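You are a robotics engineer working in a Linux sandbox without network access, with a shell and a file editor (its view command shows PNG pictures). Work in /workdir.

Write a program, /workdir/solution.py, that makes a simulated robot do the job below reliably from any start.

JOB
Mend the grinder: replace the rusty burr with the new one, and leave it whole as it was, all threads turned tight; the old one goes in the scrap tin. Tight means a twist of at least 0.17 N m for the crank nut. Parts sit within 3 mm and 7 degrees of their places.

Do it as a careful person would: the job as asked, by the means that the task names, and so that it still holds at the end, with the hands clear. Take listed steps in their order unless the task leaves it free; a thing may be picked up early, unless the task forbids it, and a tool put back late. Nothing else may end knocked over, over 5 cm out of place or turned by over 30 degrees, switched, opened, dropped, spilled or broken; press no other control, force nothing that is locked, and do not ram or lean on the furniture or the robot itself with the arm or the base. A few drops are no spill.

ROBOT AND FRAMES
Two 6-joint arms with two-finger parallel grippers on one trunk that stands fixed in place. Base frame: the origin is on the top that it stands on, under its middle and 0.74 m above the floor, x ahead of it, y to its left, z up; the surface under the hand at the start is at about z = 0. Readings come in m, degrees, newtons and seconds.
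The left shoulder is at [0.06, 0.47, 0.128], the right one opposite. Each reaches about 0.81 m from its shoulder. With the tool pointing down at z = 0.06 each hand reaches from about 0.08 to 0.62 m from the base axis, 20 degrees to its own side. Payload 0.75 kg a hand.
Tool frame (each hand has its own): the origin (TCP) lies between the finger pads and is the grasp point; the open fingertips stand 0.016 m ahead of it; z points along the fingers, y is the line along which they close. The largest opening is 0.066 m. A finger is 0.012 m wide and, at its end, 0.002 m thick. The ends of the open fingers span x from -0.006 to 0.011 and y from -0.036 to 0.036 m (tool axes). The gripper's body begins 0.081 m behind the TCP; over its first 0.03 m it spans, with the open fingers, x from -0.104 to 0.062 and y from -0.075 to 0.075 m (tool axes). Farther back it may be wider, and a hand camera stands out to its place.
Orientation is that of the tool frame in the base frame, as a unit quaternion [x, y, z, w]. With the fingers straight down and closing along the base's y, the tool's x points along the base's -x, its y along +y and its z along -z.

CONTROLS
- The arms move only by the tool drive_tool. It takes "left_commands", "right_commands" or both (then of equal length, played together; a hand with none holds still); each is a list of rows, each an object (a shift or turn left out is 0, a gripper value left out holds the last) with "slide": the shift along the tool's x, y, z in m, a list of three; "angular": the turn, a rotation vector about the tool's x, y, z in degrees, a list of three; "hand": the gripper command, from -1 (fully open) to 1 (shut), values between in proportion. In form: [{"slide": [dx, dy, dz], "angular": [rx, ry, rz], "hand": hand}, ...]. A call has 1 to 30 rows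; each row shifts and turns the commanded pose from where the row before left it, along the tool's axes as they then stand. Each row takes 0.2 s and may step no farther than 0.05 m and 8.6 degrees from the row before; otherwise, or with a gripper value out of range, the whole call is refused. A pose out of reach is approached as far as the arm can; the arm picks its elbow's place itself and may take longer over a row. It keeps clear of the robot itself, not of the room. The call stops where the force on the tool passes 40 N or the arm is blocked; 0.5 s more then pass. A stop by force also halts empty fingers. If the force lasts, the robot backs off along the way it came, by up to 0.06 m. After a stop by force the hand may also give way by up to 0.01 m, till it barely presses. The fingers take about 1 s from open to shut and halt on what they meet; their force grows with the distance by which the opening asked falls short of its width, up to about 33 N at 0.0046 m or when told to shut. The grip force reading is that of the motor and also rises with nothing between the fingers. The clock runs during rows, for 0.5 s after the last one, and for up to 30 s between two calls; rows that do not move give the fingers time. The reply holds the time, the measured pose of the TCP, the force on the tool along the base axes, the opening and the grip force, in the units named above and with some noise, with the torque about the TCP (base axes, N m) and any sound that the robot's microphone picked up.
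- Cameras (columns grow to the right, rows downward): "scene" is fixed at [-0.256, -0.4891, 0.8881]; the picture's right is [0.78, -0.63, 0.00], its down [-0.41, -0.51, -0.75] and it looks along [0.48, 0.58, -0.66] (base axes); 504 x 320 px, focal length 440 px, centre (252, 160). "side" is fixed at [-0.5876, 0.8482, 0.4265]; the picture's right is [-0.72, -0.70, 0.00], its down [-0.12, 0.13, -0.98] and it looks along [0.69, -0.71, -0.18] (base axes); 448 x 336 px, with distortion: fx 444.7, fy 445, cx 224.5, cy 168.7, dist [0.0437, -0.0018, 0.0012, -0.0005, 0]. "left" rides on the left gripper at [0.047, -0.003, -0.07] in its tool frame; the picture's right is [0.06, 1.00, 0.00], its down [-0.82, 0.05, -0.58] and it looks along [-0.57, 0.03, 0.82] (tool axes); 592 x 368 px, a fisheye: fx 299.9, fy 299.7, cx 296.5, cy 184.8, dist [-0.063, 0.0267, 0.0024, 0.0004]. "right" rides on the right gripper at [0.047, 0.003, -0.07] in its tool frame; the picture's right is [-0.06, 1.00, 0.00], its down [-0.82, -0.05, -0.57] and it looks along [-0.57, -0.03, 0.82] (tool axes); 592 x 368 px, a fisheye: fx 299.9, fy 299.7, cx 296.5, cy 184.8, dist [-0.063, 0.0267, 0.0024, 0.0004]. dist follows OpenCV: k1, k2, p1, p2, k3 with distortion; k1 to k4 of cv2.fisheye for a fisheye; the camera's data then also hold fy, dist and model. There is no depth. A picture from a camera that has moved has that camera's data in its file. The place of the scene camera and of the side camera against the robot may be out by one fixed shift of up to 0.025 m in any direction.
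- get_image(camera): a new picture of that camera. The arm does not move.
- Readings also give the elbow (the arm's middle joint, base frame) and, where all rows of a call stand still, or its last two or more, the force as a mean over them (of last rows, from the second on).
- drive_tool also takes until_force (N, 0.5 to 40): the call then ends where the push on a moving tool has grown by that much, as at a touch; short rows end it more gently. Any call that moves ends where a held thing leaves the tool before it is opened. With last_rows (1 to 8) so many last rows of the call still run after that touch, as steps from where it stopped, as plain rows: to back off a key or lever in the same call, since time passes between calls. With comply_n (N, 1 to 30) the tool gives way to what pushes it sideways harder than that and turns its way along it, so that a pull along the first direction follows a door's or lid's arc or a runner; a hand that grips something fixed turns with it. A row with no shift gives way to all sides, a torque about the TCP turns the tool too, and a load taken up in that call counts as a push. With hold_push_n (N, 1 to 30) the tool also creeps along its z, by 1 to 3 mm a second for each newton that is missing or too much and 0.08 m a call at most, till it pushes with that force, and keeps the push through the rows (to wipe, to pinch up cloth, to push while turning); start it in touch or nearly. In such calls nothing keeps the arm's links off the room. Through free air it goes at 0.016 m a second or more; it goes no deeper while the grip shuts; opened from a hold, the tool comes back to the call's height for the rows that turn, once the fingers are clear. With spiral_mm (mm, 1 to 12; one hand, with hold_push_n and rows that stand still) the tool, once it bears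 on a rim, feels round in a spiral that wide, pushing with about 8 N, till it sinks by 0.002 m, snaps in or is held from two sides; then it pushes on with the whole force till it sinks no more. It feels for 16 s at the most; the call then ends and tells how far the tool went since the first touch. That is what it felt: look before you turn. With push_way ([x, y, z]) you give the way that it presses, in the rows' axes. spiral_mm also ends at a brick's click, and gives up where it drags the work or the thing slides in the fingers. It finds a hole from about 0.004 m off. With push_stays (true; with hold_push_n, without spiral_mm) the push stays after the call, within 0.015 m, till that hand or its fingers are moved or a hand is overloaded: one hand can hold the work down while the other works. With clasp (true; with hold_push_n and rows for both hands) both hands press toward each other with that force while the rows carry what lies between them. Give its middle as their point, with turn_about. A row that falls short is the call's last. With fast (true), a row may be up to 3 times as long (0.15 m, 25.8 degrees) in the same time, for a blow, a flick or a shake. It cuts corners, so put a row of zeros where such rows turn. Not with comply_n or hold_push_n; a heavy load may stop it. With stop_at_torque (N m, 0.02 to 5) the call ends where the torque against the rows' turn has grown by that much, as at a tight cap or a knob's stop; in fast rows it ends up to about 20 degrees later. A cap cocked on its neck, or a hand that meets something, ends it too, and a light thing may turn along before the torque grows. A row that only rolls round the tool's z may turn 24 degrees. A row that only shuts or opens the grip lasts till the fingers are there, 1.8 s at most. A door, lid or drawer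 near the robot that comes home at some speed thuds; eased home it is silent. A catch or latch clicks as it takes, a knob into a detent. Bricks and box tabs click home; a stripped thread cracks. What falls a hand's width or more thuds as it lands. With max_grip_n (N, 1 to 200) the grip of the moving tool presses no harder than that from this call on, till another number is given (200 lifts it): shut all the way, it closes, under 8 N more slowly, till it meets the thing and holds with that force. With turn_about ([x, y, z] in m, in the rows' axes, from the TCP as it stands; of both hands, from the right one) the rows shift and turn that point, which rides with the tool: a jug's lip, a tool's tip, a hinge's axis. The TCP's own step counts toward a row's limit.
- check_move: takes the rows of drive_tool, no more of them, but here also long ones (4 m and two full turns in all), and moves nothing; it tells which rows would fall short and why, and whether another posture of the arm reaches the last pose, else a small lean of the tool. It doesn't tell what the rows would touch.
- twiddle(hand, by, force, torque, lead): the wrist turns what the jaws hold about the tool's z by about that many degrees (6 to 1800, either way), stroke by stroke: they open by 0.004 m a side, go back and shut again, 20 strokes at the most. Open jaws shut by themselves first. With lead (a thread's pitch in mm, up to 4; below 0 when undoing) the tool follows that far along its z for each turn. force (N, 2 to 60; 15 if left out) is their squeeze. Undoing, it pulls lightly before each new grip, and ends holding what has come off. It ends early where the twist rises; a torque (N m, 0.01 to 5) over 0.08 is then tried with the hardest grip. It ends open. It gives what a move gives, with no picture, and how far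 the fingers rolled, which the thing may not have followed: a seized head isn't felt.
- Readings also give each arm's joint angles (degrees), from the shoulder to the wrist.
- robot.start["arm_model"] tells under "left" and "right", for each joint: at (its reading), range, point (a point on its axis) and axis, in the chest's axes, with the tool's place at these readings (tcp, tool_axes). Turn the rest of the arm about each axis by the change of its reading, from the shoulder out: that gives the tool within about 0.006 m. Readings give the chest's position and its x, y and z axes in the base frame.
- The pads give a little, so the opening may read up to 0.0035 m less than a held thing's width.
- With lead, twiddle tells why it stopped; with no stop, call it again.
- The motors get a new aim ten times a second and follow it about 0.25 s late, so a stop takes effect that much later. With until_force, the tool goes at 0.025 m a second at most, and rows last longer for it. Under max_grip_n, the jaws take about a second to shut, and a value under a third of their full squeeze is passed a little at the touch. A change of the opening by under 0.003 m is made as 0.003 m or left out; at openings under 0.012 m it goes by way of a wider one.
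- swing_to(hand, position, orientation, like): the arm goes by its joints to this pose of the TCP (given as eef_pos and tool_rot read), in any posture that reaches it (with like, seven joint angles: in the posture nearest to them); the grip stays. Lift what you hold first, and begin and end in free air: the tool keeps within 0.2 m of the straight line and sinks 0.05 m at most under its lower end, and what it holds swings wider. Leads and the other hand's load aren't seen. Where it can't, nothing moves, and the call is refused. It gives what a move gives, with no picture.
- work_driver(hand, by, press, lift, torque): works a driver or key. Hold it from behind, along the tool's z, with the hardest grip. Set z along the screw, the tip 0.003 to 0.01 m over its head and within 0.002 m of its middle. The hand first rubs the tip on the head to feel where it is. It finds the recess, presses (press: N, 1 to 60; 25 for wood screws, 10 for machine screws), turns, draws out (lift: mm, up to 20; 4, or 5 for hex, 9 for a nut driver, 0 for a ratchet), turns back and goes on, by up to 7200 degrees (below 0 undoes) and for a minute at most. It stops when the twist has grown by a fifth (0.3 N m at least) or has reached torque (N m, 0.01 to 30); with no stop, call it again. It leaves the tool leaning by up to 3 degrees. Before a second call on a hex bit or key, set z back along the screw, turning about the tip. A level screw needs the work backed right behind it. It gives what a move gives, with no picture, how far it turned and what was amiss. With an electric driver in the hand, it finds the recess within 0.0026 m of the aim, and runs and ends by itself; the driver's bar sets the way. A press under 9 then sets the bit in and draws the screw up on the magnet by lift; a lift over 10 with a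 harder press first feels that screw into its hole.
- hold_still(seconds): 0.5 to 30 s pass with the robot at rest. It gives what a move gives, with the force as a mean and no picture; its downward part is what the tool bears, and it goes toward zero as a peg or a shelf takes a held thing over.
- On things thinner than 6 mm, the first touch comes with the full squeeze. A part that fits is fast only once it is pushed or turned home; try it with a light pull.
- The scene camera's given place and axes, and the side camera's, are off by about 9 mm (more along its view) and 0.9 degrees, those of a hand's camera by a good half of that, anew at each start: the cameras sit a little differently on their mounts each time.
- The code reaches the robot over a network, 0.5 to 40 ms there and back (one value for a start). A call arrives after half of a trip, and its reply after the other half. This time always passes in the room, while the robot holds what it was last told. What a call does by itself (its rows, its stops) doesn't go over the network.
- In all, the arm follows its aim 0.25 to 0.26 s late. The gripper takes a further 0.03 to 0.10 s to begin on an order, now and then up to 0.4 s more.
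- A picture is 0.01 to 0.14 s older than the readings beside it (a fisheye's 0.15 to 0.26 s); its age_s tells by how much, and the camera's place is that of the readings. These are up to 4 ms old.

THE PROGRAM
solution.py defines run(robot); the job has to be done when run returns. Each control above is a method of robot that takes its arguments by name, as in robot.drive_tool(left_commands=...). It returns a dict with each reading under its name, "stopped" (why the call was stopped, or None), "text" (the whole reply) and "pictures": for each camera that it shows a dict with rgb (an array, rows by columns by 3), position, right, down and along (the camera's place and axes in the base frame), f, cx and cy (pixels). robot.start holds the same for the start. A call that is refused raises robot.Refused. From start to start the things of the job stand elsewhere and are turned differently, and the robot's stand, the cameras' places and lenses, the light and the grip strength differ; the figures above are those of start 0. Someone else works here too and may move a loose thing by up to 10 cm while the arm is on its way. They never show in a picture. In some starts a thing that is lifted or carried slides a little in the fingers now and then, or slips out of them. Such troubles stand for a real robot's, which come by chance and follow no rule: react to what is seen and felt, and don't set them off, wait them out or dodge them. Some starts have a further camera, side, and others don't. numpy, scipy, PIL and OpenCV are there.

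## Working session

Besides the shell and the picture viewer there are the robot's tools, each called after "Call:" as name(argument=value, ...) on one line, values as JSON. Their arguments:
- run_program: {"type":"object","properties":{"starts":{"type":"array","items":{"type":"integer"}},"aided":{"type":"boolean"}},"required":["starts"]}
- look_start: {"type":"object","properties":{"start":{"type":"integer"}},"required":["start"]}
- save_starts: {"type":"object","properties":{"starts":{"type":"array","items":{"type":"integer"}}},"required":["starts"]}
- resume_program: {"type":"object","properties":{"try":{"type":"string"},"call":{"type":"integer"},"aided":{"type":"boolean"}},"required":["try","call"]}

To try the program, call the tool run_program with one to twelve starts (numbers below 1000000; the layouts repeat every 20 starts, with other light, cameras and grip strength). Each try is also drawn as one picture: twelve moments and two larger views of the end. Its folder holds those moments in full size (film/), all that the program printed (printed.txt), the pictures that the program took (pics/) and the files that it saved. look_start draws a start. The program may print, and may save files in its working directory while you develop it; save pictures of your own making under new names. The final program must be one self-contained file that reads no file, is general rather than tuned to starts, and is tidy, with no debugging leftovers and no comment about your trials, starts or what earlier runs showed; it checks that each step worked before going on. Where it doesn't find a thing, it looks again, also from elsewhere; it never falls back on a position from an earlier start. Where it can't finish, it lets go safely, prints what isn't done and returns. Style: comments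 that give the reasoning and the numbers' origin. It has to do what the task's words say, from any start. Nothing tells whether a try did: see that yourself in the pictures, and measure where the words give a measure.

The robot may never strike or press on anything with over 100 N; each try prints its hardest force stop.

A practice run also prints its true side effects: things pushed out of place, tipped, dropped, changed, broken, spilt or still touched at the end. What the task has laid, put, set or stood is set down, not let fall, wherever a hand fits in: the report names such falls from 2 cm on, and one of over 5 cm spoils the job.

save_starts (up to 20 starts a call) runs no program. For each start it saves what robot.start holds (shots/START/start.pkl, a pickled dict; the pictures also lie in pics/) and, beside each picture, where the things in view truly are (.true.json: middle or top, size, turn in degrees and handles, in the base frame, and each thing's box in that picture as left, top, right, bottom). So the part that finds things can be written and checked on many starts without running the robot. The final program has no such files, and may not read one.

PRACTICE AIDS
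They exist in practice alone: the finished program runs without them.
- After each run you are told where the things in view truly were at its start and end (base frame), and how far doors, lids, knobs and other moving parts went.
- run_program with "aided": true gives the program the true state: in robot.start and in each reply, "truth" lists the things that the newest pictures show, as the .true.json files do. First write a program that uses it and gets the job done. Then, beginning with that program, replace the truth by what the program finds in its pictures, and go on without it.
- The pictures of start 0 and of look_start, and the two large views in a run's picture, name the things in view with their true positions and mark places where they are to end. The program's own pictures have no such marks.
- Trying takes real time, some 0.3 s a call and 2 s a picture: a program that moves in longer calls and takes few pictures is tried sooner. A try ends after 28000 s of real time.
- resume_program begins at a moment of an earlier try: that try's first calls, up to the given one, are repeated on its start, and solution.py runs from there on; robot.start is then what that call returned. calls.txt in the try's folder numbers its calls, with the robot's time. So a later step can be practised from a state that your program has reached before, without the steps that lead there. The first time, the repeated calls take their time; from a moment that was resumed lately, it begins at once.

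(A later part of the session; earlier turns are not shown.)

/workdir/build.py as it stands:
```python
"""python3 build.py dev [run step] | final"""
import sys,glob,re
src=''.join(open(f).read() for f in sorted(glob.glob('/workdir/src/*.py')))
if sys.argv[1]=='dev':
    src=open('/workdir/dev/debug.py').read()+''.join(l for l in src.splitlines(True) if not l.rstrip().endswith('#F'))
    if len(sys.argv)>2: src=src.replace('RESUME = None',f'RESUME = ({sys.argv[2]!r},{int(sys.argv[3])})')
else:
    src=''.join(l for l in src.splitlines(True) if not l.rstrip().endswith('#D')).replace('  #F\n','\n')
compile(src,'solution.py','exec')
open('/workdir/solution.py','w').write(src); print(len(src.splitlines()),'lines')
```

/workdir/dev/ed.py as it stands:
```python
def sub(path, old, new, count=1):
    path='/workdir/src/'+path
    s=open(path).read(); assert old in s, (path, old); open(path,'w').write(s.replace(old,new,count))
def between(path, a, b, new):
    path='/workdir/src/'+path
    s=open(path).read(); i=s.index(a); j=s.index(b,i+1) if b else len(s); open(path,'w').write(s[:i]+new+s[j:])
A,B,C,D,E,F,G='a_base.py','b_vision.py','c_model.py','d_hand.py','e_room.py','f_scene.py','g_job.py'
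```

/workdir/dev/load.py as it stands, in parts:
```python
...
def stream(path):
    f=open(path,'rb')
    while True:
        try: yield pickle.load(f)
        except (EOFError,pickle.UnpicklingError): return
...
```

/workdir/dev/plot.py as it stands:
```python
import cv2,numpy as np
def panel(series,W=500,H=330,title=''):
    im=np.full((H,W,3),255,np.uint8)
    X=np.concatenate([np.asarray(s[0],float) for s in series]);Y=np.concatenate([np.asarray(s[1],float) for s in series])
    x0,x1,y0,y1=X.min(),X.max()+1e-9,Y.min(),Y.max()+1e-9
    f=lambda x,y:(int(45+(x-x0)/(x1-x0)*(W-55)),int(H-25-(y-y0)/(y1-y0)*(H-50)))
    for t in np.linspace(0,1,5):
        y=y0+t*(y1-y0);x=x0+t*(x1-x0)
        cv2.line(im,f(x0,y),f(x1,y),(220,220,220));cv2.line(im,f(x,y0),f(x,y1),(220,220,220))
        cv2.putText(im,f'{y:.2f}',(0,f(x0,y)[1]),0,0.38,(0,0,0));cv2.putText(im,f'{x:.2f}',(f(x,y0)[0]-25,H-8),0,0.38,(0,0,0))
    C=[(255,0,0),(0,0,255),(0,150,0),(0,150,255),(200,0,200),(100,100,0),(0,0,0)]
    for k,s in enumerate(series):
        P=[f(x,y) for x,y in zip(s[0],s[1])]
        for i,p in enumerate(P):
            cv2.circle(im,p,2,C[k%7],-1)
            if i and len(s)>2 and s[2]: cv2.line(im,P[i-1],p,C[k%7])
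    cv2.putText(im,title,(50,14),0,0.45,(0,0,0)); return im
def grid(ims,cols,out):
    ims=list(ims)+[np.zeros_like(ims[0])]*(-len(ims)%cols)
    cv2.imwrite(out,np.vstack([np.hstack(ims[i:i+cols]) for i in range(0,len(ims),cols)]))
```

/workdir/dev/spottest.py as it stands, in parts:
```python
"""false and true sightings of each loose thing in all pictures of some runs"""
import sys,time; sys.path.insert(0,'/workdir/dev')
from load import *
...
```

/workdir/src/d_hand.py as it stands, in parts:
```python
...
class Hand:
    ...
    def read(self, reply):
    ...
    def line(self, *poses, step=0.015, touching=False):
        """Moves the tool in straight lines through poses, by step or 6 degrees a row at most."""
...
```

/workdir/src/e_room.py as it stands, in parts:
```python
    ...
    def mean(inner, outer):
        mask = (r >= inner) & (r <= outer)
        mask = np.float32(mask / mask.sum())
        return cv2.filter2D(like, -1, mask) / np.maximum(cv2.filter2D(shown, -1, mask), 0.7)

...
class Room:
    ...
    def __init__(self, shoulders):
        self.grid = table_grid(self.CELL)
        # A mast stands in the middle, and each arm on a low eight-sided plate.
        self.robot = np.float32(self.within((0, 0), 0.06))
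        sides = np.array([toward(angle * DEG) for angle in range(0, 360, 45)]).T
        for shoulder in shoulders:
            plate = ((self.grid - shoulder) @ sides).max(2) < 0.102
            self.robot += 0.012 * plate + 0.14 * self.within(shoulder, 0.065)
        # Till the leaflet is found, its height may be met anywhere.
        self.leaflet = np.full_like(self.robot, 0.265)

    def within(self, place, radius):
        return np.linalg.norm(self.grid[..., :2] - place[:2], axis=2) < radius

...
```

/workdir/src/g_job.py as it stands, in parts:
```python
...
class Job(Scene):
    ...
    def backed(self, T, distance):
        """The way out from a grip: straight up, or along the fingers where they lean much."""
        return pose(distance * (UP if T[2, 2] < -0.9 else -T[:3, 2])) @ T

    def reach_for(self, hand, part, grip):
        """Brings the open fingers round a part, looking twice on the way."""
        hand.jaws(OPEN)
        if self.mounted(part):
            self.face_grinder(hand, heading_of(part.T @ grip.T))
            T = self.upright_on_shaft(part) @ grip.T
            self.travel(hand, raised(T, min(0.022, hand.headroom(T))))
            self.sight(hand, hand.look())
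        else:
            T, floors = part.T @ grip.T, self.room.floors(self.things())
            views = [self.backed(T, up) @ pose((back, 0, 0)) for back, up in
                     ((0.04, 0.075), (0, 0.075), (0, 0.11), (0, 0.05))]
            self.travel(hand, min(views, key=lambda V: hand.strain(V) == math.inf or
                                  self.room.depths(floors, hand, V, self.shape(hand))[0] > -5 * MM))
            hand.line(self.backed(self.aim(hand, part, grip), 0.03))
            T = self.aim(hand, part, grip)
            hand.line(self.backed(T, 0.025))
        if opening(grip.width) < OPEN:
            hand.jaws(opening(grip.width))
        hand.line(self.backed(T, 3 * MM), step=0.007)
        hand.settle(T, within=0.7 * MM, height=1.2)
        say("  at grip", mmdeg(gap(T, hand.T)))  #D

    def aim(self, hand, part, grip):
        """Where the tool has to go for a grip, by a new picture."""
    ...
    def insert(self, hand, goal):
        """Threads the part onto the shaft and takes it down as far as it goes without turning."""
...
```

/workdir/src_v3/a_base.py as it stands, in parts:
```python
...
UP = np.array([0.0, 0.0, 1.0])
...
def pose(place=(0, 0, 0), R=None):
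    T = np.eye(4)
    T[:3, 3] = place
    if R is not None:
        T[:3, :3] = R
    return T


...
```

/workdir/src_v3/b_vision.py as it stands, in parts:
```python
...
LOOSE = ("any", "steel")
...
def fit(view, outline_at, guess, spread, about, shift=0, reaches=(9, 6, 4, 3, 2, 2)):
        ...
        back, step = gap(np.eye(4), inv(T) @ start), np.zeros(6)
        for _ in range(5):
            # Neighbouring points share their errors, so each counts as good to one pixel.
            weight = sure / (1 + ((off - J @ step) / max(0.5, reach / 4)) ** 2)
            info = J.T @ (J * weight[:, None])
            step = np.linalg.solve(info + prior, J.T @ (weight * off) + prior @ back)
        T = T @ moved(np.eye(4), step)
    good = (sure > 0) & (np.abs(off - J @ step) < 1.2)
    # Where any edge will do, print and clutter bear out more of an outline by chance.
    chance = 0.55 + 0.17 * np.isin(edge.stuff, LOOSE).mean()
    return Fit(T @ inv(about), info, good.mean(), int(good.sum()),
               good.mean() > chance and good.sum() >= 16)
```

View /workdir/v/a.png

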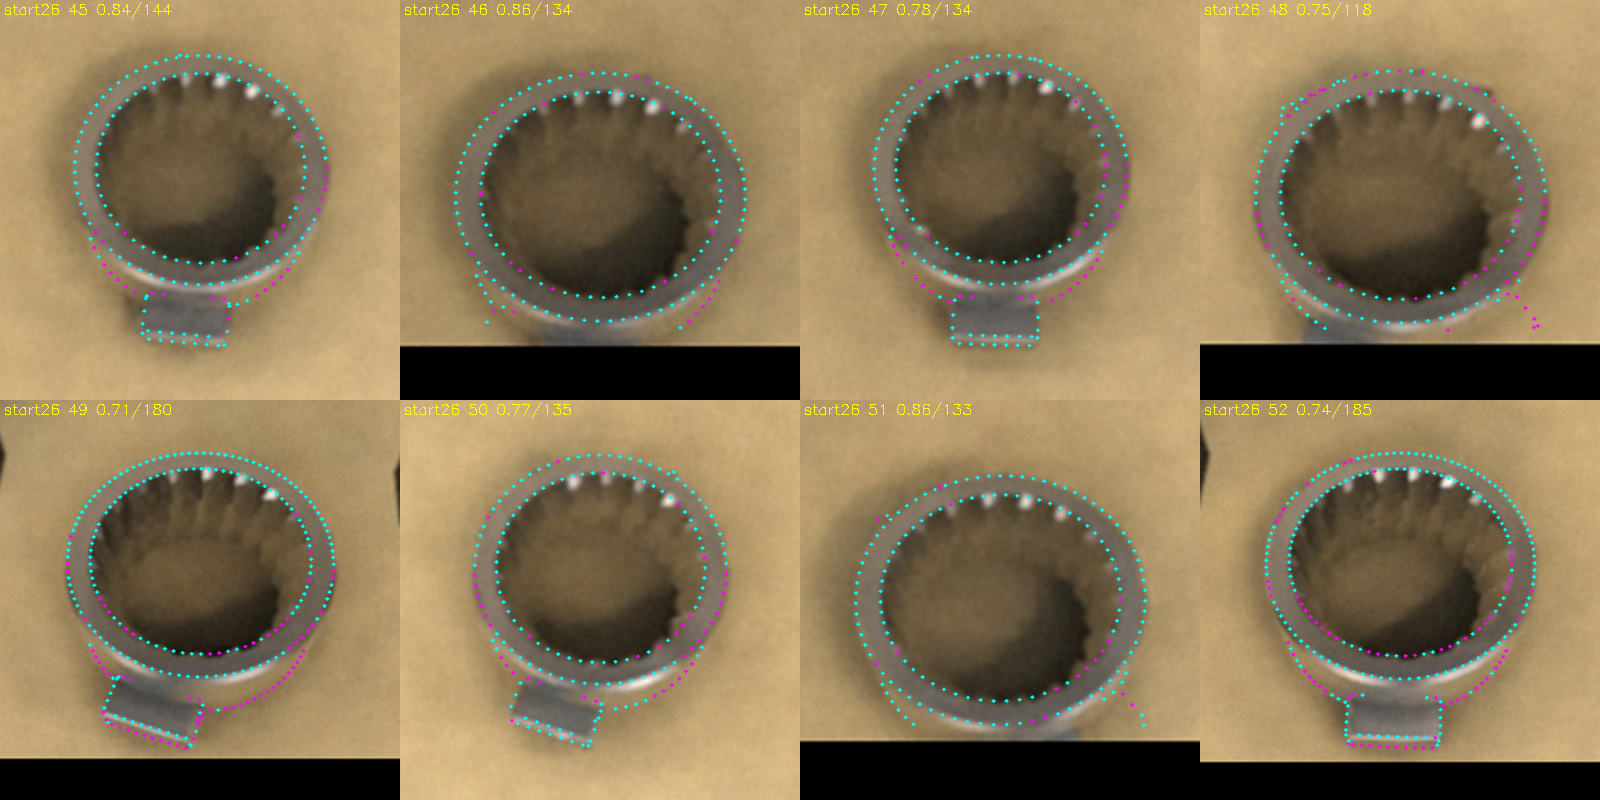

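```bash
cd /workdir; cat > /tmp/e.py <<'E'
import sys; sys.path.insert(0,'/workdir/dev')
from ed import *
sub(G,'''            views = [self.backed(T, up) @ pose((back, 0, 0)) for back, up in
                     ((0.04, 0.075), (0, 0.075), (0, 0.11), (0, 0.05))]
''','''            # The camera sees little behind the fingers, so the first look is from farther back.
            views = [T @ pose((0.05, 0, -0.08)), T @ pose((0.02, 0, -0.075))]
            views += [self.backed(T, up) for up in (0.075, 0.11, 0.05)]
''')
sub(G,'''            hand.line(self.backed(self.aim(hand, part, grip), 0.03))
''','''            hand.line(self.aim(hand, part, grip) @ pose(-0.032 * UP))
''')
sub(B,'''    # Where any edge will do, print and clutter bear out more of an outline by chance.
    chance = 0.55 + 0.17 * np.isin(edge.stuff, LOOSE).mean()
''','''    # Where any edge will do, print and clutter bear out more of a short outline by chance.
    chance = 0.55 + 0.17 * np.isin(edge.stuff, LOOSE).mean() * min(1, 140 / len(good))
''')
E
python3 /tmp/e.py; (time python3 dev/spottest.py '030_*' "new burr" 60) > /tmp/spot.txt 2>&1; grep -c ok /tmp/spot.txt; grep FALSE /tmp/spot.txt; grep -c missed /tmp/spot.txt; tail -4 /tmp/spot.txt
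```

```text
80
030_start26 18 new burr FALSE [ 0.2  -0.25  0.02] tilt 90 yaw 5/-88.0 0.81/17 d 0.51 ev 15
030_start26 26 new burr FALSE [ 0.42 -0.13  0.03] tilt 86 yaw -58/-88.0 0.80/20 d 0.44 ev 18
030_start26 28 new burr FALSE [0.36 0.26 0.02] tilt 90 yaw -136/-88.0 0.81/17 d 0.33 ev 15
030_start26 54 new burr FALSE [ 0.11 -0.22  0.02] tilt 90 yaw -74/180.0 0.73/35 d 0.39 ev 28
030_start27 23 new burr FALSE [0.43 0.07 0.02] tilt 7 yaw 145/-84.0 0.76/28 d 0.41 ev 24
030_start27 33 new burr FALSE [0.26 0.28 0.03] tilt 93 yaw 32/-84.0 0.85/39 d 0.43 ev 36
030_start27 44 new burr FALSE [ 0.75 -0.22  0.01] tilt 15 yaw 13/0.0 0.83/25 d 0.57 ev 22
030_start31 25 new burr FALSE [0.4  0.05 0.01] tilt 59 yaw -12/2.0 0.79/19 d 0.27 ev 16
030_start31 51 new burr FALSE [0.39 0.07 0.02] tilt 90 yaw 36/0.0 0.76/22 d 0.28 ev 18
030_start31 53 new burr FALSE [0.44 0.1  0.01] tilt 8 yaw -28/0.0 0.82/28 d 0.41 ev 25
030_start31 54 new burr FALSE [-0.09  0.02  0.02] tilt 90 yaw -57/0.0 0.77/34 d 0.25 ev 29
030_start32 1 new burr FALSE [0.18 0.2  0.01] tilt 0 yaw 13/10.0 0.88/49 d 0.52 ev 46
030_start32 8 new burr FALSE [0.49 0.2  0.02] tilt 90 yaw 166/10.0 0.82/18 d 0.53 ev 16
030_start32 58 new burr FALSE [ 0.45 -0.07  0.03] tilt 90 yaw 60/0.0 0.84/21 d 0.37 ev 19
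030_start32 59 new burr FALSE [0.5  0.27 0.03] tilt 94 yaw 51/0.0 0.72/34 d 0.55 ev 28
030_start32 60 new burr FALSE [ 0.44 -0.07  0.03] tilt 90 yaw 108/0.0 0.77/17 d 0.37 ev 14
030_start32 63 new burr FALSE [ 0.43 -0.06  0.03] tilt 79 yaw 129/0.0 0.73/22 d 0.36 ev 18
030_start37 1 new burr FALSE [0.26 0.16 0.01] tilt 0 yaw 177/-3.0 0.79/45 d 0.50 ev 39
030_start37 38 new burr FALSE [ 0.46 -0.13  0.01] tilt 5 yaw 128/-3.0 0.78/21 d 0.48 ev 18
030_start37 41 new burr FALSE [ 0.49 -0.03  0.03] tilt 106 yaw 141/0.0 0.76/19 d 0.42 ev 16
030_start38 6 new burr FALSE [0.12 0.23 0.01] tilt 16 yaw 168/-13.0 0.78/42 d 0.51 ev 36
030_start38 40 new burr FALSE [ 0.24 -0.05  0.03] tilt 90 yaw -99/-13.0 0.83/24 d 0.21 ev 22
030_start38 46 new burr FALSE [ 0.29 -0.2   0.02] tilt 0 yaw 90/0.0 0.74/40 d 0.46 ev 33
030_start38 55 new burr FALSE [0.02 0.36 0.01] tilt 172 yaw -135/0.0 0.78/31 d 0.52 ev 26
28

real	3m15.347s
user	6m22.925s
sys	0m1.782s
```

```bash
cd /workdir; cat > /tmp/t.py <<'E'
import sys; sys.path.insert(0,'/workdir/dev')
from load import *
L=list(stream('/workdir/runs/030_start26/log.pkl'))
for i in (268,269,271,272,285,286,287,288):
    n,k,r=L[i]
    print(i,n,r.get('left_joint angles'),r.get('left_eef_pos')); 
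    if i in (271,272): print(r['text'][:900])
E
python3 /tmp/t.py; grep -l "fell short" runs/*/out.txt
```

```text
268 drive_tool [42.6, -32.0, 0.0, 142.9, 4.3, 84.6, 2.1] [0.1372, 0.3789, 0.1149]
269 hold_still [42.6, -32.0, 0.0, 142.9, 4.3, 84.6, 2.1] [0.137, 0.3789, 0.1148]
271 drive_tool [42.7, -28.6, 0.0, 143.6, 4.4, 80.7, 2.3] [0.1428, 0.3728, 0.1014]
t: 436.7
left_eef_pos: [0.1428, 0.3728, 0.1014]
left_tool_rot: [0.331, 0.933, 0.018, -0.14]
left_wrist_force: [-0.2, 0.0, 2.0]
left_ft_torque: [0.06, -0.01, -0.07]
left_gripper_width: 0.0657
left_gripper_force: 0.1
left_joint angles: [42.7, -28.6, 0.0, 143.6, 4.4, 80.7, 2.3]
left_elbow: [-0.0069, 0.5321, 0.4199]
left hand out of reach, approached as far as the arm can: row 2 (row 2: the arm would meet the robot's body; short by 0.012 m and 1.0 degrees)
right_eef_pos: [0.2773, -0.4683, 0.3157]
right_tool_rot: [0.002, 1.0, 0.012, 0.001]
right_wrist_force: [-0.7, 1.0, -1.8]
right_ft_torque: [-0.02, -0.08, -0.04]
right_gripper_width: 0.066
right_gripper_force: 0.0
right_joint angles: [-0.9, -24.3, 0.0, 96.9, 1.5, 107.3, -0.3]
right_elbow: [-0.009, -0.469, 0.4259]
left joints allow a turn about the tool's z of: [170.0, -170.0]
chest position: [-0.0002, -0.0001, 0.1279]
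chest axes: [[1.0, 0.0,
272 swing_to [42.7, -28.6, 0.0, 143.7, 4.4, 80.7, 2.3] [0.1426, 0.3731, 0.1011]
t: 437.5
left_eef_pos: [0.1426, 0.3731, 0.1011]
left_tool_rot: [0.331, 0.933, 0.018, -0.141]
left_wrist_force: [0.2, -0.4, 2.6]
left_ft_torque: [0.02, 0.1, 0.04]
left_gripper_width: 0.0657
left_gripper_force: 0.1
left_joint angles: [42.7, -28.6, 0.0, 143.7, 4.4, 80.7, 2.3]
left_elbow: [-0.0069, 0.5321, 0.4199]
right_eef_pos: [0.2774, -0.4683, 0.3157]
right_tool_rot: [0.002, 1.0, 0.012, 0.001]
right_wrist_force: [-1.7, 0.2, -1.6]
right_ft_torque: [-0.02, -0.03, -0.07]
right_gripper_width: 0.066
right_gripper_force: 0.1
right_joint angles: [-0.9, -24.3, 0.0, 96.9, 1.5, 107.3, -0.3]
right_elbow: [-0.009, -0.469, 0.4259]
chest position: [-0.0002, -0.0001, 0.1279]
chest axes: [[1.0, 0.0, 0.0], [0.0, 1.0, 0.0], [0.0, 0.0, 1.0]]
285 get_image None None
286 drive_tool [47.2, -16.2, 0.0, 144.5, 1.6, 67.0, -6.7] [0.1622, 0.3522, 0.0541]
287 drive_tool [47.1, -12.4, 0.0, 146.5, 1.3, 61.4, -6.8] [0.163, 0.3532, 0.0325]
288 drive_tool [47.1, -11.9, 0.0, 147.0, 1.3, 60.4, -6.8] [0.1625, 0.3542, 0.0287]
runs/030_start26/out.txt
```

```bash
cd /workdir; cat > /tmp/e.py <<'E'
import sys; sys.path.insert(0,'/workdir/dev')
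from ed import *
sub(E,'0.012 * plate + 0.14 * self.within(shoulder, 0.065)','0.012 * plate + 0.18 * self.within(shoulder, 0.065)')
E
python3 /tmp/e.py; cat > /tmp/t.py <<'E'
import sys; sys.path.insert(0,'/workdir/dev')
from load import *
for run in ('030_start32','030_start27','030_start37'):
    L=list(stream(f'/workdir/runs/{run}/log.pkl'))
    txt=open(f'/workdir/runs/{run}/out.txt').read().split('\n')
    calls=[int(l[1:].split()[0]) for l in txt if ' tight ' in l and '=====' not in l]
    def nut_(r): 
        t=[t for t in r.get('truth') or [] if t['name']=='crank nut']
        return (t[0]['centre'],t[0]['yaw']) if t else None
    print(run,'start',nut_(L[0][2]),'end',[nut_(r) for n,k,r in L[-8:]][-3:])
    for i in range(calls[0]-22,calls[-1]+3):
        n,k,r=L[i]
        if 'left_eef_pos' not in r: continue
        side='left' if 'left_commands' in k or k.get('hand')=='left' else 'right'
        print(i,n,r[side+'_joint angles'][6],r[side+'_ft_torque'][2],r[side+'_gripper_width'],nut_(r))
E
python3 /tmp/t.py
```

```text
030_start32 start ([0.295, 0.0, 0.188], -90.0) end [([0.295, 0.0, 0.189], -2.0), ([0.295, 0.0, 0.189], -2.0), ([0.295, 0.0, 0.189], -2.0)]
499 drive_tool 73.0 0.13 0.0238 ([0.295, 0.0, 0.189], 163.0)
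500 drive_tool 158.8 0.06 0.0238 ([0.295, 0.0, 0.189], 77.0)
501 drive_tool 157.9 -0.15 0.0238 ([0.295, 0.0, 0.189], 77.0)
502 drive_tool 157.6 -0.02 0.0358 ([0.295, 0.0, 0.189], 77.0)
503 drive_tool -160.4 -0.07 0.0358 ([0.295, 0.0, 0.189], 77.0)
504 drive_tool -160.6 -0.11 0.0238 ([0.295, 0.0, 0.189], 78.0)
505 drive_tool -86.7 -0.17 0.0235 ([0.295, 0.0, 0.189], 7.0)
506 swing_to -86.8 -0.03 0.0235 ([0.295, 0.0, 0.189], 7.0)
507 drive_tool -86.8 -0.1 0.0235 ([0.295, 0.0, 0.189], 7.0)
508 drive_tool -86.9 -0.07 0.0356 ([0.295, 0.0, 0.189], 7.0)
509 drive_tool -8.5 0.09 0.0356 ([0.295, 0.0, 0.189], 7.0)
510 drive_tool -8.1 0.07 0.0356 ([0.295, 0.0, 0.189], 7.0)
511 drive_tool -8.1 0.04 0.0238 ([0.295, 0.0, 0.189], 7.0)
512 drive_tool -6.6 0.22 0.0238 ([0.295, 0.0, 0.189], 5.0)
513 drive_tool -4.6 0.24 0.0238 ([0.295, 0.0, 0.189], 3.0)
514 drive_tool -3.0 0.31 0.0238 ([0.295, 0.0, 0.189], 2.0)
515 drive_tool -0.9 0.31 0.0238 ([0.295, 0.0, 0.189], 1.0)
516 drive_tool 1.2 0.28 0.0238 ([0.295, 0.0, 0.189], 1.0)
517 drive_tool 3.3 0.27 0.0238 ([0.295, 0.0, 0.189], 1.0)
518 drive_tool 5.4 0.2 0.0238 ([0.295, 0.0, 0.189], 0.0)
519 drive_tool 7.2 0.2 0.0238 ([0.295, 0.0, 0.189], 0.0)
520 drive_tool 9.7 0.15 0.0235 ([0.295, 0.0, 0.189], 0.0)
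521 drive_tool 11.4 0.13 0.0235 ([0.295, 0.0, 0.189], 0.0)
522 drive_tool 11.4 -0.09 0.0235 ([0.295, 0.0, 0.189], 0.0)
523 drive_tool 11.1 -0.05 0.0364 ([0.295, 0.0, 0.189], 0.0)
524 drive_tool 0.2 -0.08 0.0364 ([0.295, 0.0, 0.189], 0.0)
525 drive_tool 0.2 -0.08 0.0238 ([0.295, 0.0, 0.189], 0.0)
526 drive_tool 1.1 0.32 0.0238 ([0.295, 0.0, 0.189], 0.0)
527 drive_tool 3.4 0.29 0.0238 ([0.295, 0.0, 0.189], 0.0)
528 drive_tool 5.3 0.28 0.0238 ([0.295, 0.0, 0.189], 0.0)
529 drive_tool 7.3 0.23 0.0238 ([0.295, 0.0, 0.189], 0.0)
530 drive_tool 9.4 0.21 0.0235 ([0.295, 0.0, 0.189], 0.0)
531 drive_tool 11.6 0.09 0.0235 ([0.295, 0.0, 0.189], 0.0)
532 drive_tool 13.3 0.18 0.0235 ([0.295, 0.0, 0.189], 0.0)
533 drive_tool 15.4 0.18 0.0232 ([0.295, 0.0, 0.189], 0.0)
534 drive_tool 17.1 0.33 0.0232 ([0.295, 0.0, 0.189], 0.0)
535 drive_tool 19.3 0.38 0.0232 ([0.295, 0.0, 0.189], -2.0)
536 drive_tool 19.3 0.0 0.0232 ([0.295, 0.0, 0.189], -2.0)
537 drive_tool 19.3 -0.08 0.0473 ([0.295, 0.0, 0.189], -2.0)
030_start27 start ([0.245, -0.05, 0.188], -90.0) end [([0.245, -0.05, 0.189], -18.0), ([0.245, -0.05, 0.189], -18.0), ([0.245, -0.05, 0.189], -18.0)]
512 drive_tool -160.2 -0.08 0.0362 ([0.245, -0.05, 0.19], 38.0)
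513 drive_tool -160.5 -0.08 0.0236 ([0.245, -0.05, 0.19], 38.0)
514 drive_tool 72.5 0.12 0.0235 ([0.245, -0.05, 0.189], 165.0)
515 drive_tool 158.6 0.13 0.0235 ([0.245, -0.05, 0.189], 78.0)
516 drive_tool 157.5 -0.11 0.0235 ([0.245, -0.05, 0.189], 79.0)
517 drive_tool 157.2 -0.04 0.0355 ([0.245, -0.05, 0.189], 79.0)
518 drive_tool -160.6 -0.06 0.0355 ([0.245, -0.05, 0.189], 79.0)
519 drive_tool -160.6 0.01 0.0238 ([0.245, -0.05, 0.189], 80.0)
520 drive_tool -66.5 -0.17 0.0233 ([0.245, -0.05, 0.189], -7.0)
521 swing_to -66.5 0.04 0.0233 ([0.245, -0.05, 0.189], -7.0)
522 drive_tool -66.5 -0.14 0.0233 ([0.245, -0.05, 0.189], -7.0)
523 drive_tool -66.5 -0.04 0.0362 ([0.245, -0.05, 0.189], -7.0)
524 drive_tool -8.3 0.09 0.0362 ([0.245, -0.05, 0.189], -7.0)
525 drive_tool -8.3 0.02 0.0235 ([0.245, -0.05, 0.189], -7.0)
526 drive_tool -6.4 0.15 0.0234 ([0.245, -0.05, 0.189], -7.0)
527 drive_tool -4.6 0.2 0.0232 ([0.245, -0.05, 0.189], -8.0)
528 drive_tool -2.5 0.22 0.0232 ([0.245, -0.05, 0.189], -9.0)
529 drive_tool -0.7 0.25 0.0232 ([0.245, -0.05, 0.189], -11.0)
530 drive_tool 1.5 0.27 0.0232 ([0.245, -0.05, 0.189], -12.0)
531 drive_tool 3.0 0.29 0.0232 ([0.245, -0.05, 0.189], -13.0)
532 drive_tool 5.2 0.34 0.0232 ([0.245, -0.05, 0.189], -15.0)
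533 drive_tool 6.9 0.36 0.0232 ([0.245, -0.05, 0.189], -16.0)
534 drive_tool 9.0 0.38 0.0232 ([0.245, -0.05, 0.189], -18.0)
535 drive_tool 8.9 -0.08 0.0232 ([0.245, -0.05, 0.189], -18.0)
536 drive_tool 8.9 -0.06 0.0472 ([0.245, -0.05, 0.189], -18.0)
030_start37 start ([0.295, -0.05, 0.188], -90.0) end [([0.295, -0.05, 0.189], -21.0), ([0.295, -0.05, 0.189], -21.0), ([0.295, -0.05, 0.189], -21.0)]
512 drive_tool 73.3 0.09 0.0235 ([0.295, -0.05, 0.189], 159.0)
513 drive_tool 159.2 0.1 0.0234 ([0.295, -0.05, 0.189], 73.0)
514 drive_tool 158.5 -0.11 0.0234 ([0.295, -0.05, 0.189], 73.0)
515 drive_tool 158.3 -0.11 0.0365 ([0.295, -0.05, 0.189], 73.0)
516 drive_tool -160.2 -0.11 0.0365 ([0.295, -0.05, 0.189], 73.0)
517 drive_tool -160.3 -0.03 0.0365 ([0.295, -0.05, 0.189], 73.0)
518 drive_tool -160.3 -0.03 0.0238 ([0.295, -0.05, 0.189], 73.0)
519 drive_tool -71.0 -0.23 0.0235 ([0.295, -0.05, 0.189], -10.0)
520 swing_to -71.1 -0.03 0.0235 ([0.295, -0.05, 0.189], -10.0)
521 drive_tool -71.2 -0.23 0.0235 ([0.295, -0.05, 0.189], -10.0)
522 drive_tool -71.2 0.03 0.0355 ([0.295, -0.05, 0.189], -10.0)
523 drive_tool -8.2 0.12 0.0355 ([0.295, -0.05, 0.189], -10.0)
524 drive_tool -8.2 0.02 0.0355 ([0.295, -0.05, 0.189], -10.0)
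525 drive_tool -8.2 0.0 0.0234 ([0.295, -0.05, 0.189], -10.0)
526 drive_tool -6.6 0.16 0.0234 ([0.295, -0.05, 0.189], -10.0)
527 drive_tool -4.7 0.19 0.0234 ([0.295, -0.05, 0.189], -11.0)
528 drive_tool -2.3 0.12 0.0232 ([0.295, -0.05, 0.189], -12.0)
529 drive_tool -0.9 0.25 0.0232 ([0.295, -0.05, 0.189], -13.0)
530 drive_tool 0.9 0.29 0.0232 ([0.295, -0.05, 0.189], -14.0)
531 drive_tool 3.2 0.36 0.0232 ([0.295, -0.05, 0.189], -16.0)
532 drive_tool 5.0 0.35 0.0232 ([0.295, -0.05, 0.189], -18.0)
533 drive_tool 7.0 0.39 0.0232 ([0.295, -0.05, 0.189], -20.0)
534 drive_tool 9.0 0.45 0.0232 ([0.295, -0.05, 0.189], -21.0)
535 drive_tool 8.7 -0.1 0.0232 ([0.295, -0.05, 0.189], -21.0)
536 drive_tool 8.5 -0.1 0.0472 ([0.295, -0.05, 0.189], -21.0)
```

```bash
cd /workdir; cat > dev/nutend.py <<'E'
import sys; sys.path.insert(0,'/workdir/dev')
from load import *
for d in sorted(sum([glob.glob('/workdir/runs/'+p) for p in sys.argv[1:]],[])):
    last={}; first={}
    try:
      for n,k,r in stream(d+'/log.pkl'):
        for t in r.get('truth') or []:
            if 'centre' in t: last[t['name']]=t; first.setdefault(t['name'],t)
    except Exception as e: continue
    txt=open(d+'/out.txt').read()
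    tight=[l.split('tight',1)[1] for l in txt.split('\n') if '  tight ' in l]
    if tight and 'crank nut' in last:
        print(d[-11:],[(last[n]['centre'][2],last[n]['yaw'],last[n].get('tilt')) for n in ('crank nut','grinder crank','grinder hopper')],tight[-1][:90])
E
python3 dev/nutend.py '01*' '02*' '03*'
```

```text
/019_start1 [(0.189, -14.0, 0), (0.189, -90.0, 0), (0.138, -90.0, 0)]  0.12 [0.13 0.2  0.26] 0.023
019_start12 [(0.189, -11.0, 0), (0.189, -90.0, 0), (0.138, -89.0, 0)]  0.13 [0.07 0.07 0.25 0.25] 0.0232
/019_start7 [(0.189, -16.0, 0), (0.189, -90.0, 0), (0.138, -91.0, 0)]  0.12 [-0.09  0.1   0.09  0.14  0.19  0.21  0.2   0.27] 0.0232
022_start11 [(0.189, -18.0, 0), (0.189, -90.0, 0), (0.138, -91.0, 0)]  0.12 [0.   0.15 0.2  0.16 0.23 0.26 0.32] 0.0235
/022_start2 [(0.189, -143.0, 0), (0.189, -90.0, 0), (0.138, -91.0, 0)]  0.12 [0.   0.16 0.24 0.32] 0.0233
/022_start3 [(0.189, -18.0, 0), (0.189, -91.0, 0), (0.138, -90.0, 0)]  0.13 [0.   0.25 0.3 ] 0.0231
/022_start5 [(0.189, -10.0, 0), (0.189, -91.0, 0), (0.138, -90.0, 0)]  0.11 [0.   0.13 0.17 0.19 0.29 0.35] 0.0235
/022_start9 [(0.189, -24.0, 0), (0.189, -91.0, 0), (0.138, -89.0, 0)]  0.13 [ 0.   -0.09  0.17  0.22  0.3 ] 0.0234
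024_start16 [(0.189, -72.0, 0), (0.189, -91.0, 0), (0.138, -89.0, 0)]  0.12 [0.   0.13 0.21 0.27 0.24 0.33] 0.0231
024_start19 [(0.189, -41.0, 0), (0.189, -90.0, 0), (0.138, -90.0, 0)]  0.13 [ 0.    0.08 -0.02  0.06  0.08  0.14  0.16  0.18  0.17  0.23  0.29] 0.0232
/024_start8 [(0.189, 102.0, 0), (0.189, -91.0, 0), (0.138, -90.0, 0)]  0.13 [ 0.    0.11  0.12  0.12 -0.11  0.08  0.13  0.19  0.28  0.25] 0.0232
025_start10 [(0.189, -3.0, 0), (0.189, -90.0, 0), (0.138, -90.0, 0)]  0.11 [0.   0.08 0.13 0.2  0.2  0.28 0.28] 0.0234
025_start18 [(0.189, -21.0, 0), (0.189, -90.0, 0), (0.138, -89.0, 0)]  0.12 [ 0.    0.13  0.1   0.   -0.08  0.16  0.22  0.27  0.37] 0.0231
025_start20 [(0.189, -73.0, 0), (0.189, -90.0, 0), (0.138, -90.0, 0)]  0.1 [0.   0.16 0.21 0.23 0.3 ] 0.0231
025_start21 [(0.189, -10.0, 0), (0.189, -91.0, 0), (0.138, -94.0, 0)]  0.11 [ 0.    0.1   0.06 -0.07  0.08  0.19  0.21  0.3   0.38] 0.0232
025_start22 [(0.189, -31.0, 0), (0.189, -90.0, 0), (0.138, -90.0, 0)]  0.12 [0.   0.   0.05 0.14 0.14 0.23 0.22 0.27 0.3 ] 0.0232
025_start23 [(0.189, -1.0, 0), (0.189, -91.0, 0), (0.138, -87.0, 0)]  0.11 [0.   0.09 0.   0.09 0.18 0.18 0.24 0.26 0.26] 0.0232
025_start24 [(0.189, -34.0, 0), (0.189, -91.0, 0), (0.138, -91.0, 0)]  0.1 [0.   0.16 0.23 0.21 0.28 0.23 0.29] 0.0232
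026_start25 [(0.189, -21.0, 0), (0.189, -91.0, 0), (0.138, -90.0, 0)]  0.11 [ 0.   -0.04  0.11  0.17  0.22  0.26  0.25  0.26  0.33] 0.0232
026_start27 [(0.189, 132.0, 0), (0.189, -90.0, 0), (0.138, -94.0, 0)]  0.09 [0.   0.07 0.09 0.04 0.09 0.15 0.13 0.2  0.28 0.31] 0.0232
026_start28 [(0.189, -21.0, 0), (0.189, -90.0, 0), (0.138, -90.0, 0)]  0.12 [0.   0.22 0.16 0.12 0.1  0.07 0.07 0.17 0.18 0.24 0.35] 0.023
026_start29 [(0.189, -16.0, 0), (0.189, -90.0, 0), (0.138, -89.0, 0)]  0.11 [0.   0.   0.06 0.13 0.19 0.22 0.24 0.28] 0.0232
026_start30 [(0.189, -22.0, 0), (0.189, -91.0, 0), (0.138, -91.0, 0)]  0.11 [0.   0.14 0.09 0.   0.1  0.11 0.25 0.29] 0.0233
026_start31 [(0.188, 62.0, 0), (0.189, -91.0, 0), (0.138, -145.0, 0)]  0.13 [0.   0.07 0.01 0.05 0.14 0.19 0.16 0.28 0.18 0.23 0.3 ] 0.0231
026_start32 [(0.202, -35.0, 0), (0.187, -90.0, 4), (0.138, -90.0, 0)]  0.09 [0.   0.28 0.26] 0.0238
026_start33 [(0.189, -22.0, 0), (0.189, -91.0, 0), (0.138, -91.0, 0)]  0.1 [0.   0.17 0.16 0.13 0.09 0.09 0.07 0.21 0.25 0.26 0.29] 0.0231
026_start34 [(0.189, -42.0, 0), (0.189, -90.0, 0), (0.138, -89.0, 0)]  0.1 [0.   0.05 0.13 0.22 0.29 0.31] 0.0235
026_start35 [(0.189, -16.0, 0), (0.189, -91.0, 0), (0.138, -90.0, 0)]  0.13 [0.   0.11 0.14 0.19 0.23 0.28 0.25] 0.0232
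026_start36 [(0.189, -17.0, 0), (0.189, -90.0, 0), (0.138, -90.0, 0)]  0.1 [0.   0.1  0.18 0.2  0.23 0.24 0.28] 0.0233
030_start26 [(0.189, -1.0, 0), (0.189, -91.0, 0), (0.138, -90.0, 0)]  0.1 [0.   0.1  0.11 0.16 0.22 0.19 0.24 0.28] 0.0232
030_start27 [(0.189, -18.0, 0), (0.189, -90.0, 0), (0.138, -90.0, 0)]  0.1 [0.   0.05 0.1  0.12 0.15 0.17 0.19 0.24 0.26 0.28] 0.0232
030_start31 [(0.189, -40.0, 0), (0.189, -91.0, 0), (0.138, -90.0, 0)]  0.11 [0.   0.28 0.33] 0.0234
030_start32 [(0.189, -2.0, 0), (0.189, -91.0, 0), (0.138, -90.0, 0)]  0.09 [0.   0.23 0.2  0.19 0.14 0.12 0.   0.09 0.09 0.24 0.29] 0.0232
030_start37 [(0.189, -21.0, 0), (0.189, -90.0, 0), (0.138, -90.0, 0)]  0.14 [ 0.    0.02  0.05 -0.02  0.11  0.15  0.22  0.21  0.25  0.31] 0.0232
030_start38 [(0.189, -15.0, 0), (0.189, -90.0, 0), (0.138, -90.0, 0)]  0.1 [0.   0.1  0.05 0.12 0.19 0.2  0.17 0.24 0.3 ] 0.023
```

```bash
cd /workdir; cat > dev/nutturns.py <<'E'
import sys,re; sys.path.insert(0,'/workdir/dev')
from load import *
for d in sorted(sum([glob.glob('/workdir/runs/'+p) for p in sys.argv[1:]],[])):
    txt=open(d+'/out.txt').read().split('\n')
    it=[i for i,l in enumerate(txt) if '  tight ' in l]
    if not it: continue
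    ih=max(i for i,l in enumerate(txt[:it[-1]]) if ' home ' in l)
    c0,c1=[int(txt[i][1:].split()[0]) for i in (ih,it[-1])]
    Y=[];Z=[]
    for i,(n,k,r) in enumerate(stream(d+'/log.pkl')):
        t=[t for t in r.get('truth') or [] if t['name']=='crank nut']
        if t and c0<=i<=c1: Y.append(t[0]['yaw']); Z.append(t[0]['centre'][2])
    if len(Y)<5: continue
    dy=(np.diff(Y)-20)%360-340
    cum=np.r_[0,np.cumsum(dy)]
    k=[0]+[i for i in range(1,len(Z)) if Z[i]!=Z[i-1]]
    print(d[-11:],'yaw0',Y[0],'end',Y[-1],'total',round(cum[-1]/360,2),[(int(Z[i]*1000),round(float(cum[i])/360,1)) for i in k])
E
python3 dev/nutturns.py '022*' '024*' '025*' '026*' '03*'
```

```text
022_start11 yaw0 -16.0 end -18.0 total -6.01 [(194, 0.0), (193, -1.1), (192, -2.2), (191, -3.1), (190, -4.6), (189, -5.5)]
/022_start2 yaw0 -140.0 end -143.0 total -6.01 [(194, 0.0), (193, -1.1), (192, -2.2), (191, -3.1), (190, -4.6), (189, -5.5)]
/022_start3 yaw0 -15.0 end -18.0 total -6.01 [(194, 0.0), (193, -1.1), (192, -2.2), (191, -3.1), (190, -4.6), (189, -5.5)]
/022_start5 yaw0 -12.0 end -10.0 total -5.99 [(194, 0.0), (193, -1.1), (192, -2.2), (191, -3.1), (190, -4.6), (189, -5.5)]
/022_start9 yaw0 -20.0 end -24.0 total -6.01 [(194, 0.0), (193, -1.1), (192, -2.2), (191, -3.1), (190, -4.6), (189, -5.5)]
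024_start16 yaw0 -69.0 end -72.0 total -6.01 [(194, 0.0), (193, -1.1), (192, -2.2), (191, -3.1), (190, -4.0), (189, -5.5)]
024_start19 yaw0 -38.0 end -41.0 total -6.01 [(194, 0.0), (193, -1.1), (192, -2.2), (191, -3.1), (190, -4.6), (189, -5.5)]
/024_start8 yaw0 106.0 end 102.0 total -6.01 [(194, 0.0), (193, -1.1), (192, -2.2), (191, -3.1), (190, -4.6), (189, -5.5)]
025_start10 yaw0 -1.0 end -3.0 total -6.01 [(194, 0.0), (193, -1.1), (192, -2.2), (191, -3.1), (190, -4.6), (189, -5.5)]
025_start18 yaw0 -18.0 end -21.0 total -6.01 [(194, 0.0), (193, -1.1), (192, -2.2), (191, -3.1), (190, -4.6), (189, -5.5)]
025_start20 yaw0 -73.0 end -73.0 total -6.0 [(194, 0.0), (193, -1.1), (192, -2.2), (191, -3.1), (190, -4.0), (191, -4.0), (190, -4.6), (189, -5.5)]
025_start21 yaw0 -8.0 end -10.0 total -6.01 [(194, 0.0), (193, -1.1), (192, -2.2), (191, -3.1), (190, -4.0), (189, -5.5)]
025_start22 yaw0 -14.0 end -31.0 total -6.05 [(195, 0.0), (194, -0.4), (193, -1.1), (192, -2.2), (191, -3.1), (190, -4.6), (189, -5.5)]
025_start23 yaw0 -2.0 end -1.0 total -6.0 [(194, 0.0), (193, -1.1), (192, -2.2), (191, -3.1), (190, -4.6), (189, -5.5)]
025_start24 yaw0 -19.0 end -34.0 total -6.04 [(195, 0.0), (194, -0.5), (193, -1.1), (192, -2.2), (191, -3.1), (190, -4.6), (189, -5.5)]
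026_start25 yaw0 -18.0 end -21.0 total -6.01 [(194, 0.0), (193, -1.1), (192, -2.2), (191, -3.1), (190, -4.7), (189, -5.5)]
026_start27 yaw0 132.0 end 132.0 total -6.0 [(194, 0.0), (193, -1.1), (192, -2.2), (191, -3.1), (190, -4.6), (189, -5.5)]
026_start28 yaw0 -18.0 end -21.0 total -6.01 [(194, 0.0), (193, -1.1), (192, -2.2), (191, -3.1), (190, -4.6), (189, -5.5)]
026_start29 yaw0 -16.0 end -16.0 total -6.0 [(194, 0.0), (193, -1.1), (192, -2.2), (191, -3.1), (190, -4.6), (189, -5.5)]
026_start30 yaw0 -21.0 end -22.0 total -6.0 [(194, 0.0), (193, -1.1), (192, -2.2), (191, -3.1), (190, -4.6), (189, -5.5)]
026_start31 yaw0 76.0 end 62.0 total -6.04 [(194, 0.0), (193, -1.1), (192, -2.2), (191, -3.1), (190, -4.0), (189, -5.5), (188, -6.0)]
026_start32 yaw0 -18.0 end -177.0 total -6.44 [(198, 0.0), (199, -0.4), (197, -0.4), (195, -0.4), (194, -0.4), (193, -2.0), (192, -2.9), (191, -3.7), (190, -4.6), (189, -5.5)]
026_start33 yaw0 -20.0 end -22.0 total -6.01 [(194, 0.0), (193, -1.1), (192, -2.0), (191, -3.1), (190, -4.0), (189, -5.5)]
026_start34 yaw0 -44.0 end -41.0 total -5.99 [(194, 0.0), (193, -1.1), (192, -2.2), (191, -3.1), (190, -4.0), (191, -4.0), (190, -4.6), (189, -5.5)]
026_start35 yaw0 -14.0 end -16.0 total -6.01 [(194, 0.0), (193, -1.1), (192, -2.2), (191, -3.1), (190, -4.6), (189, -5.5)]
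026_start36 yaw0 -17.0 end -17.0 total -6.0 [(194, 0.0), (193, -1.1), (192, -2.2), (191, -3.1), (190, -4.0), (191, -4.0), (190, -4.6), (189, -5.5)]
030_start26 yaw0 0.0 end -1.0 total -6.0 [(194, 0.0), (193, -1.1), (192, -2.2), (191, -3.1), (190, -4.6), (189, -5.5)]
030_start27 yaw0 -16.0 end -18.0 total -6.01 [(194, 0.0), (193, -1.1), (192, -2.2), (191, -3.1), (190, -4.6), (189, -5.5)]
030_start31 yaw0 -37.0 end -40.0 total -6.01 [(194, 0.0), (193, -1.1), (192, -2.2), (191, -3.1), (190, -4.6), (189, -5.5)]
030_start32 yaw0 -1.0 end -2.0 total -6.0 [(194, 0.0), (193, -1.1), (192, -2.0), (191, -3.1), (190, -4.0), (189, -5.5)]
030_start37 yaw0 -17.0 end -21.0 total -6.01 [(194, 0.0), (193, -1.1), (192, -2.2), (191, -3.1), (190, -4.6), (189, -5.5)]
030_start38 yaw0 -17.0 end -15.0 total -5.99 [(194, 0.0), (193, -1.1), (192, -2.2), (191, -3.1), (190, -4.6), (189, -5.5)]
```

```bash
cd /workdir; rm -rf src_v4; cp -r src src_v4; python3 build.py dev
```

```text
2079 lines
```

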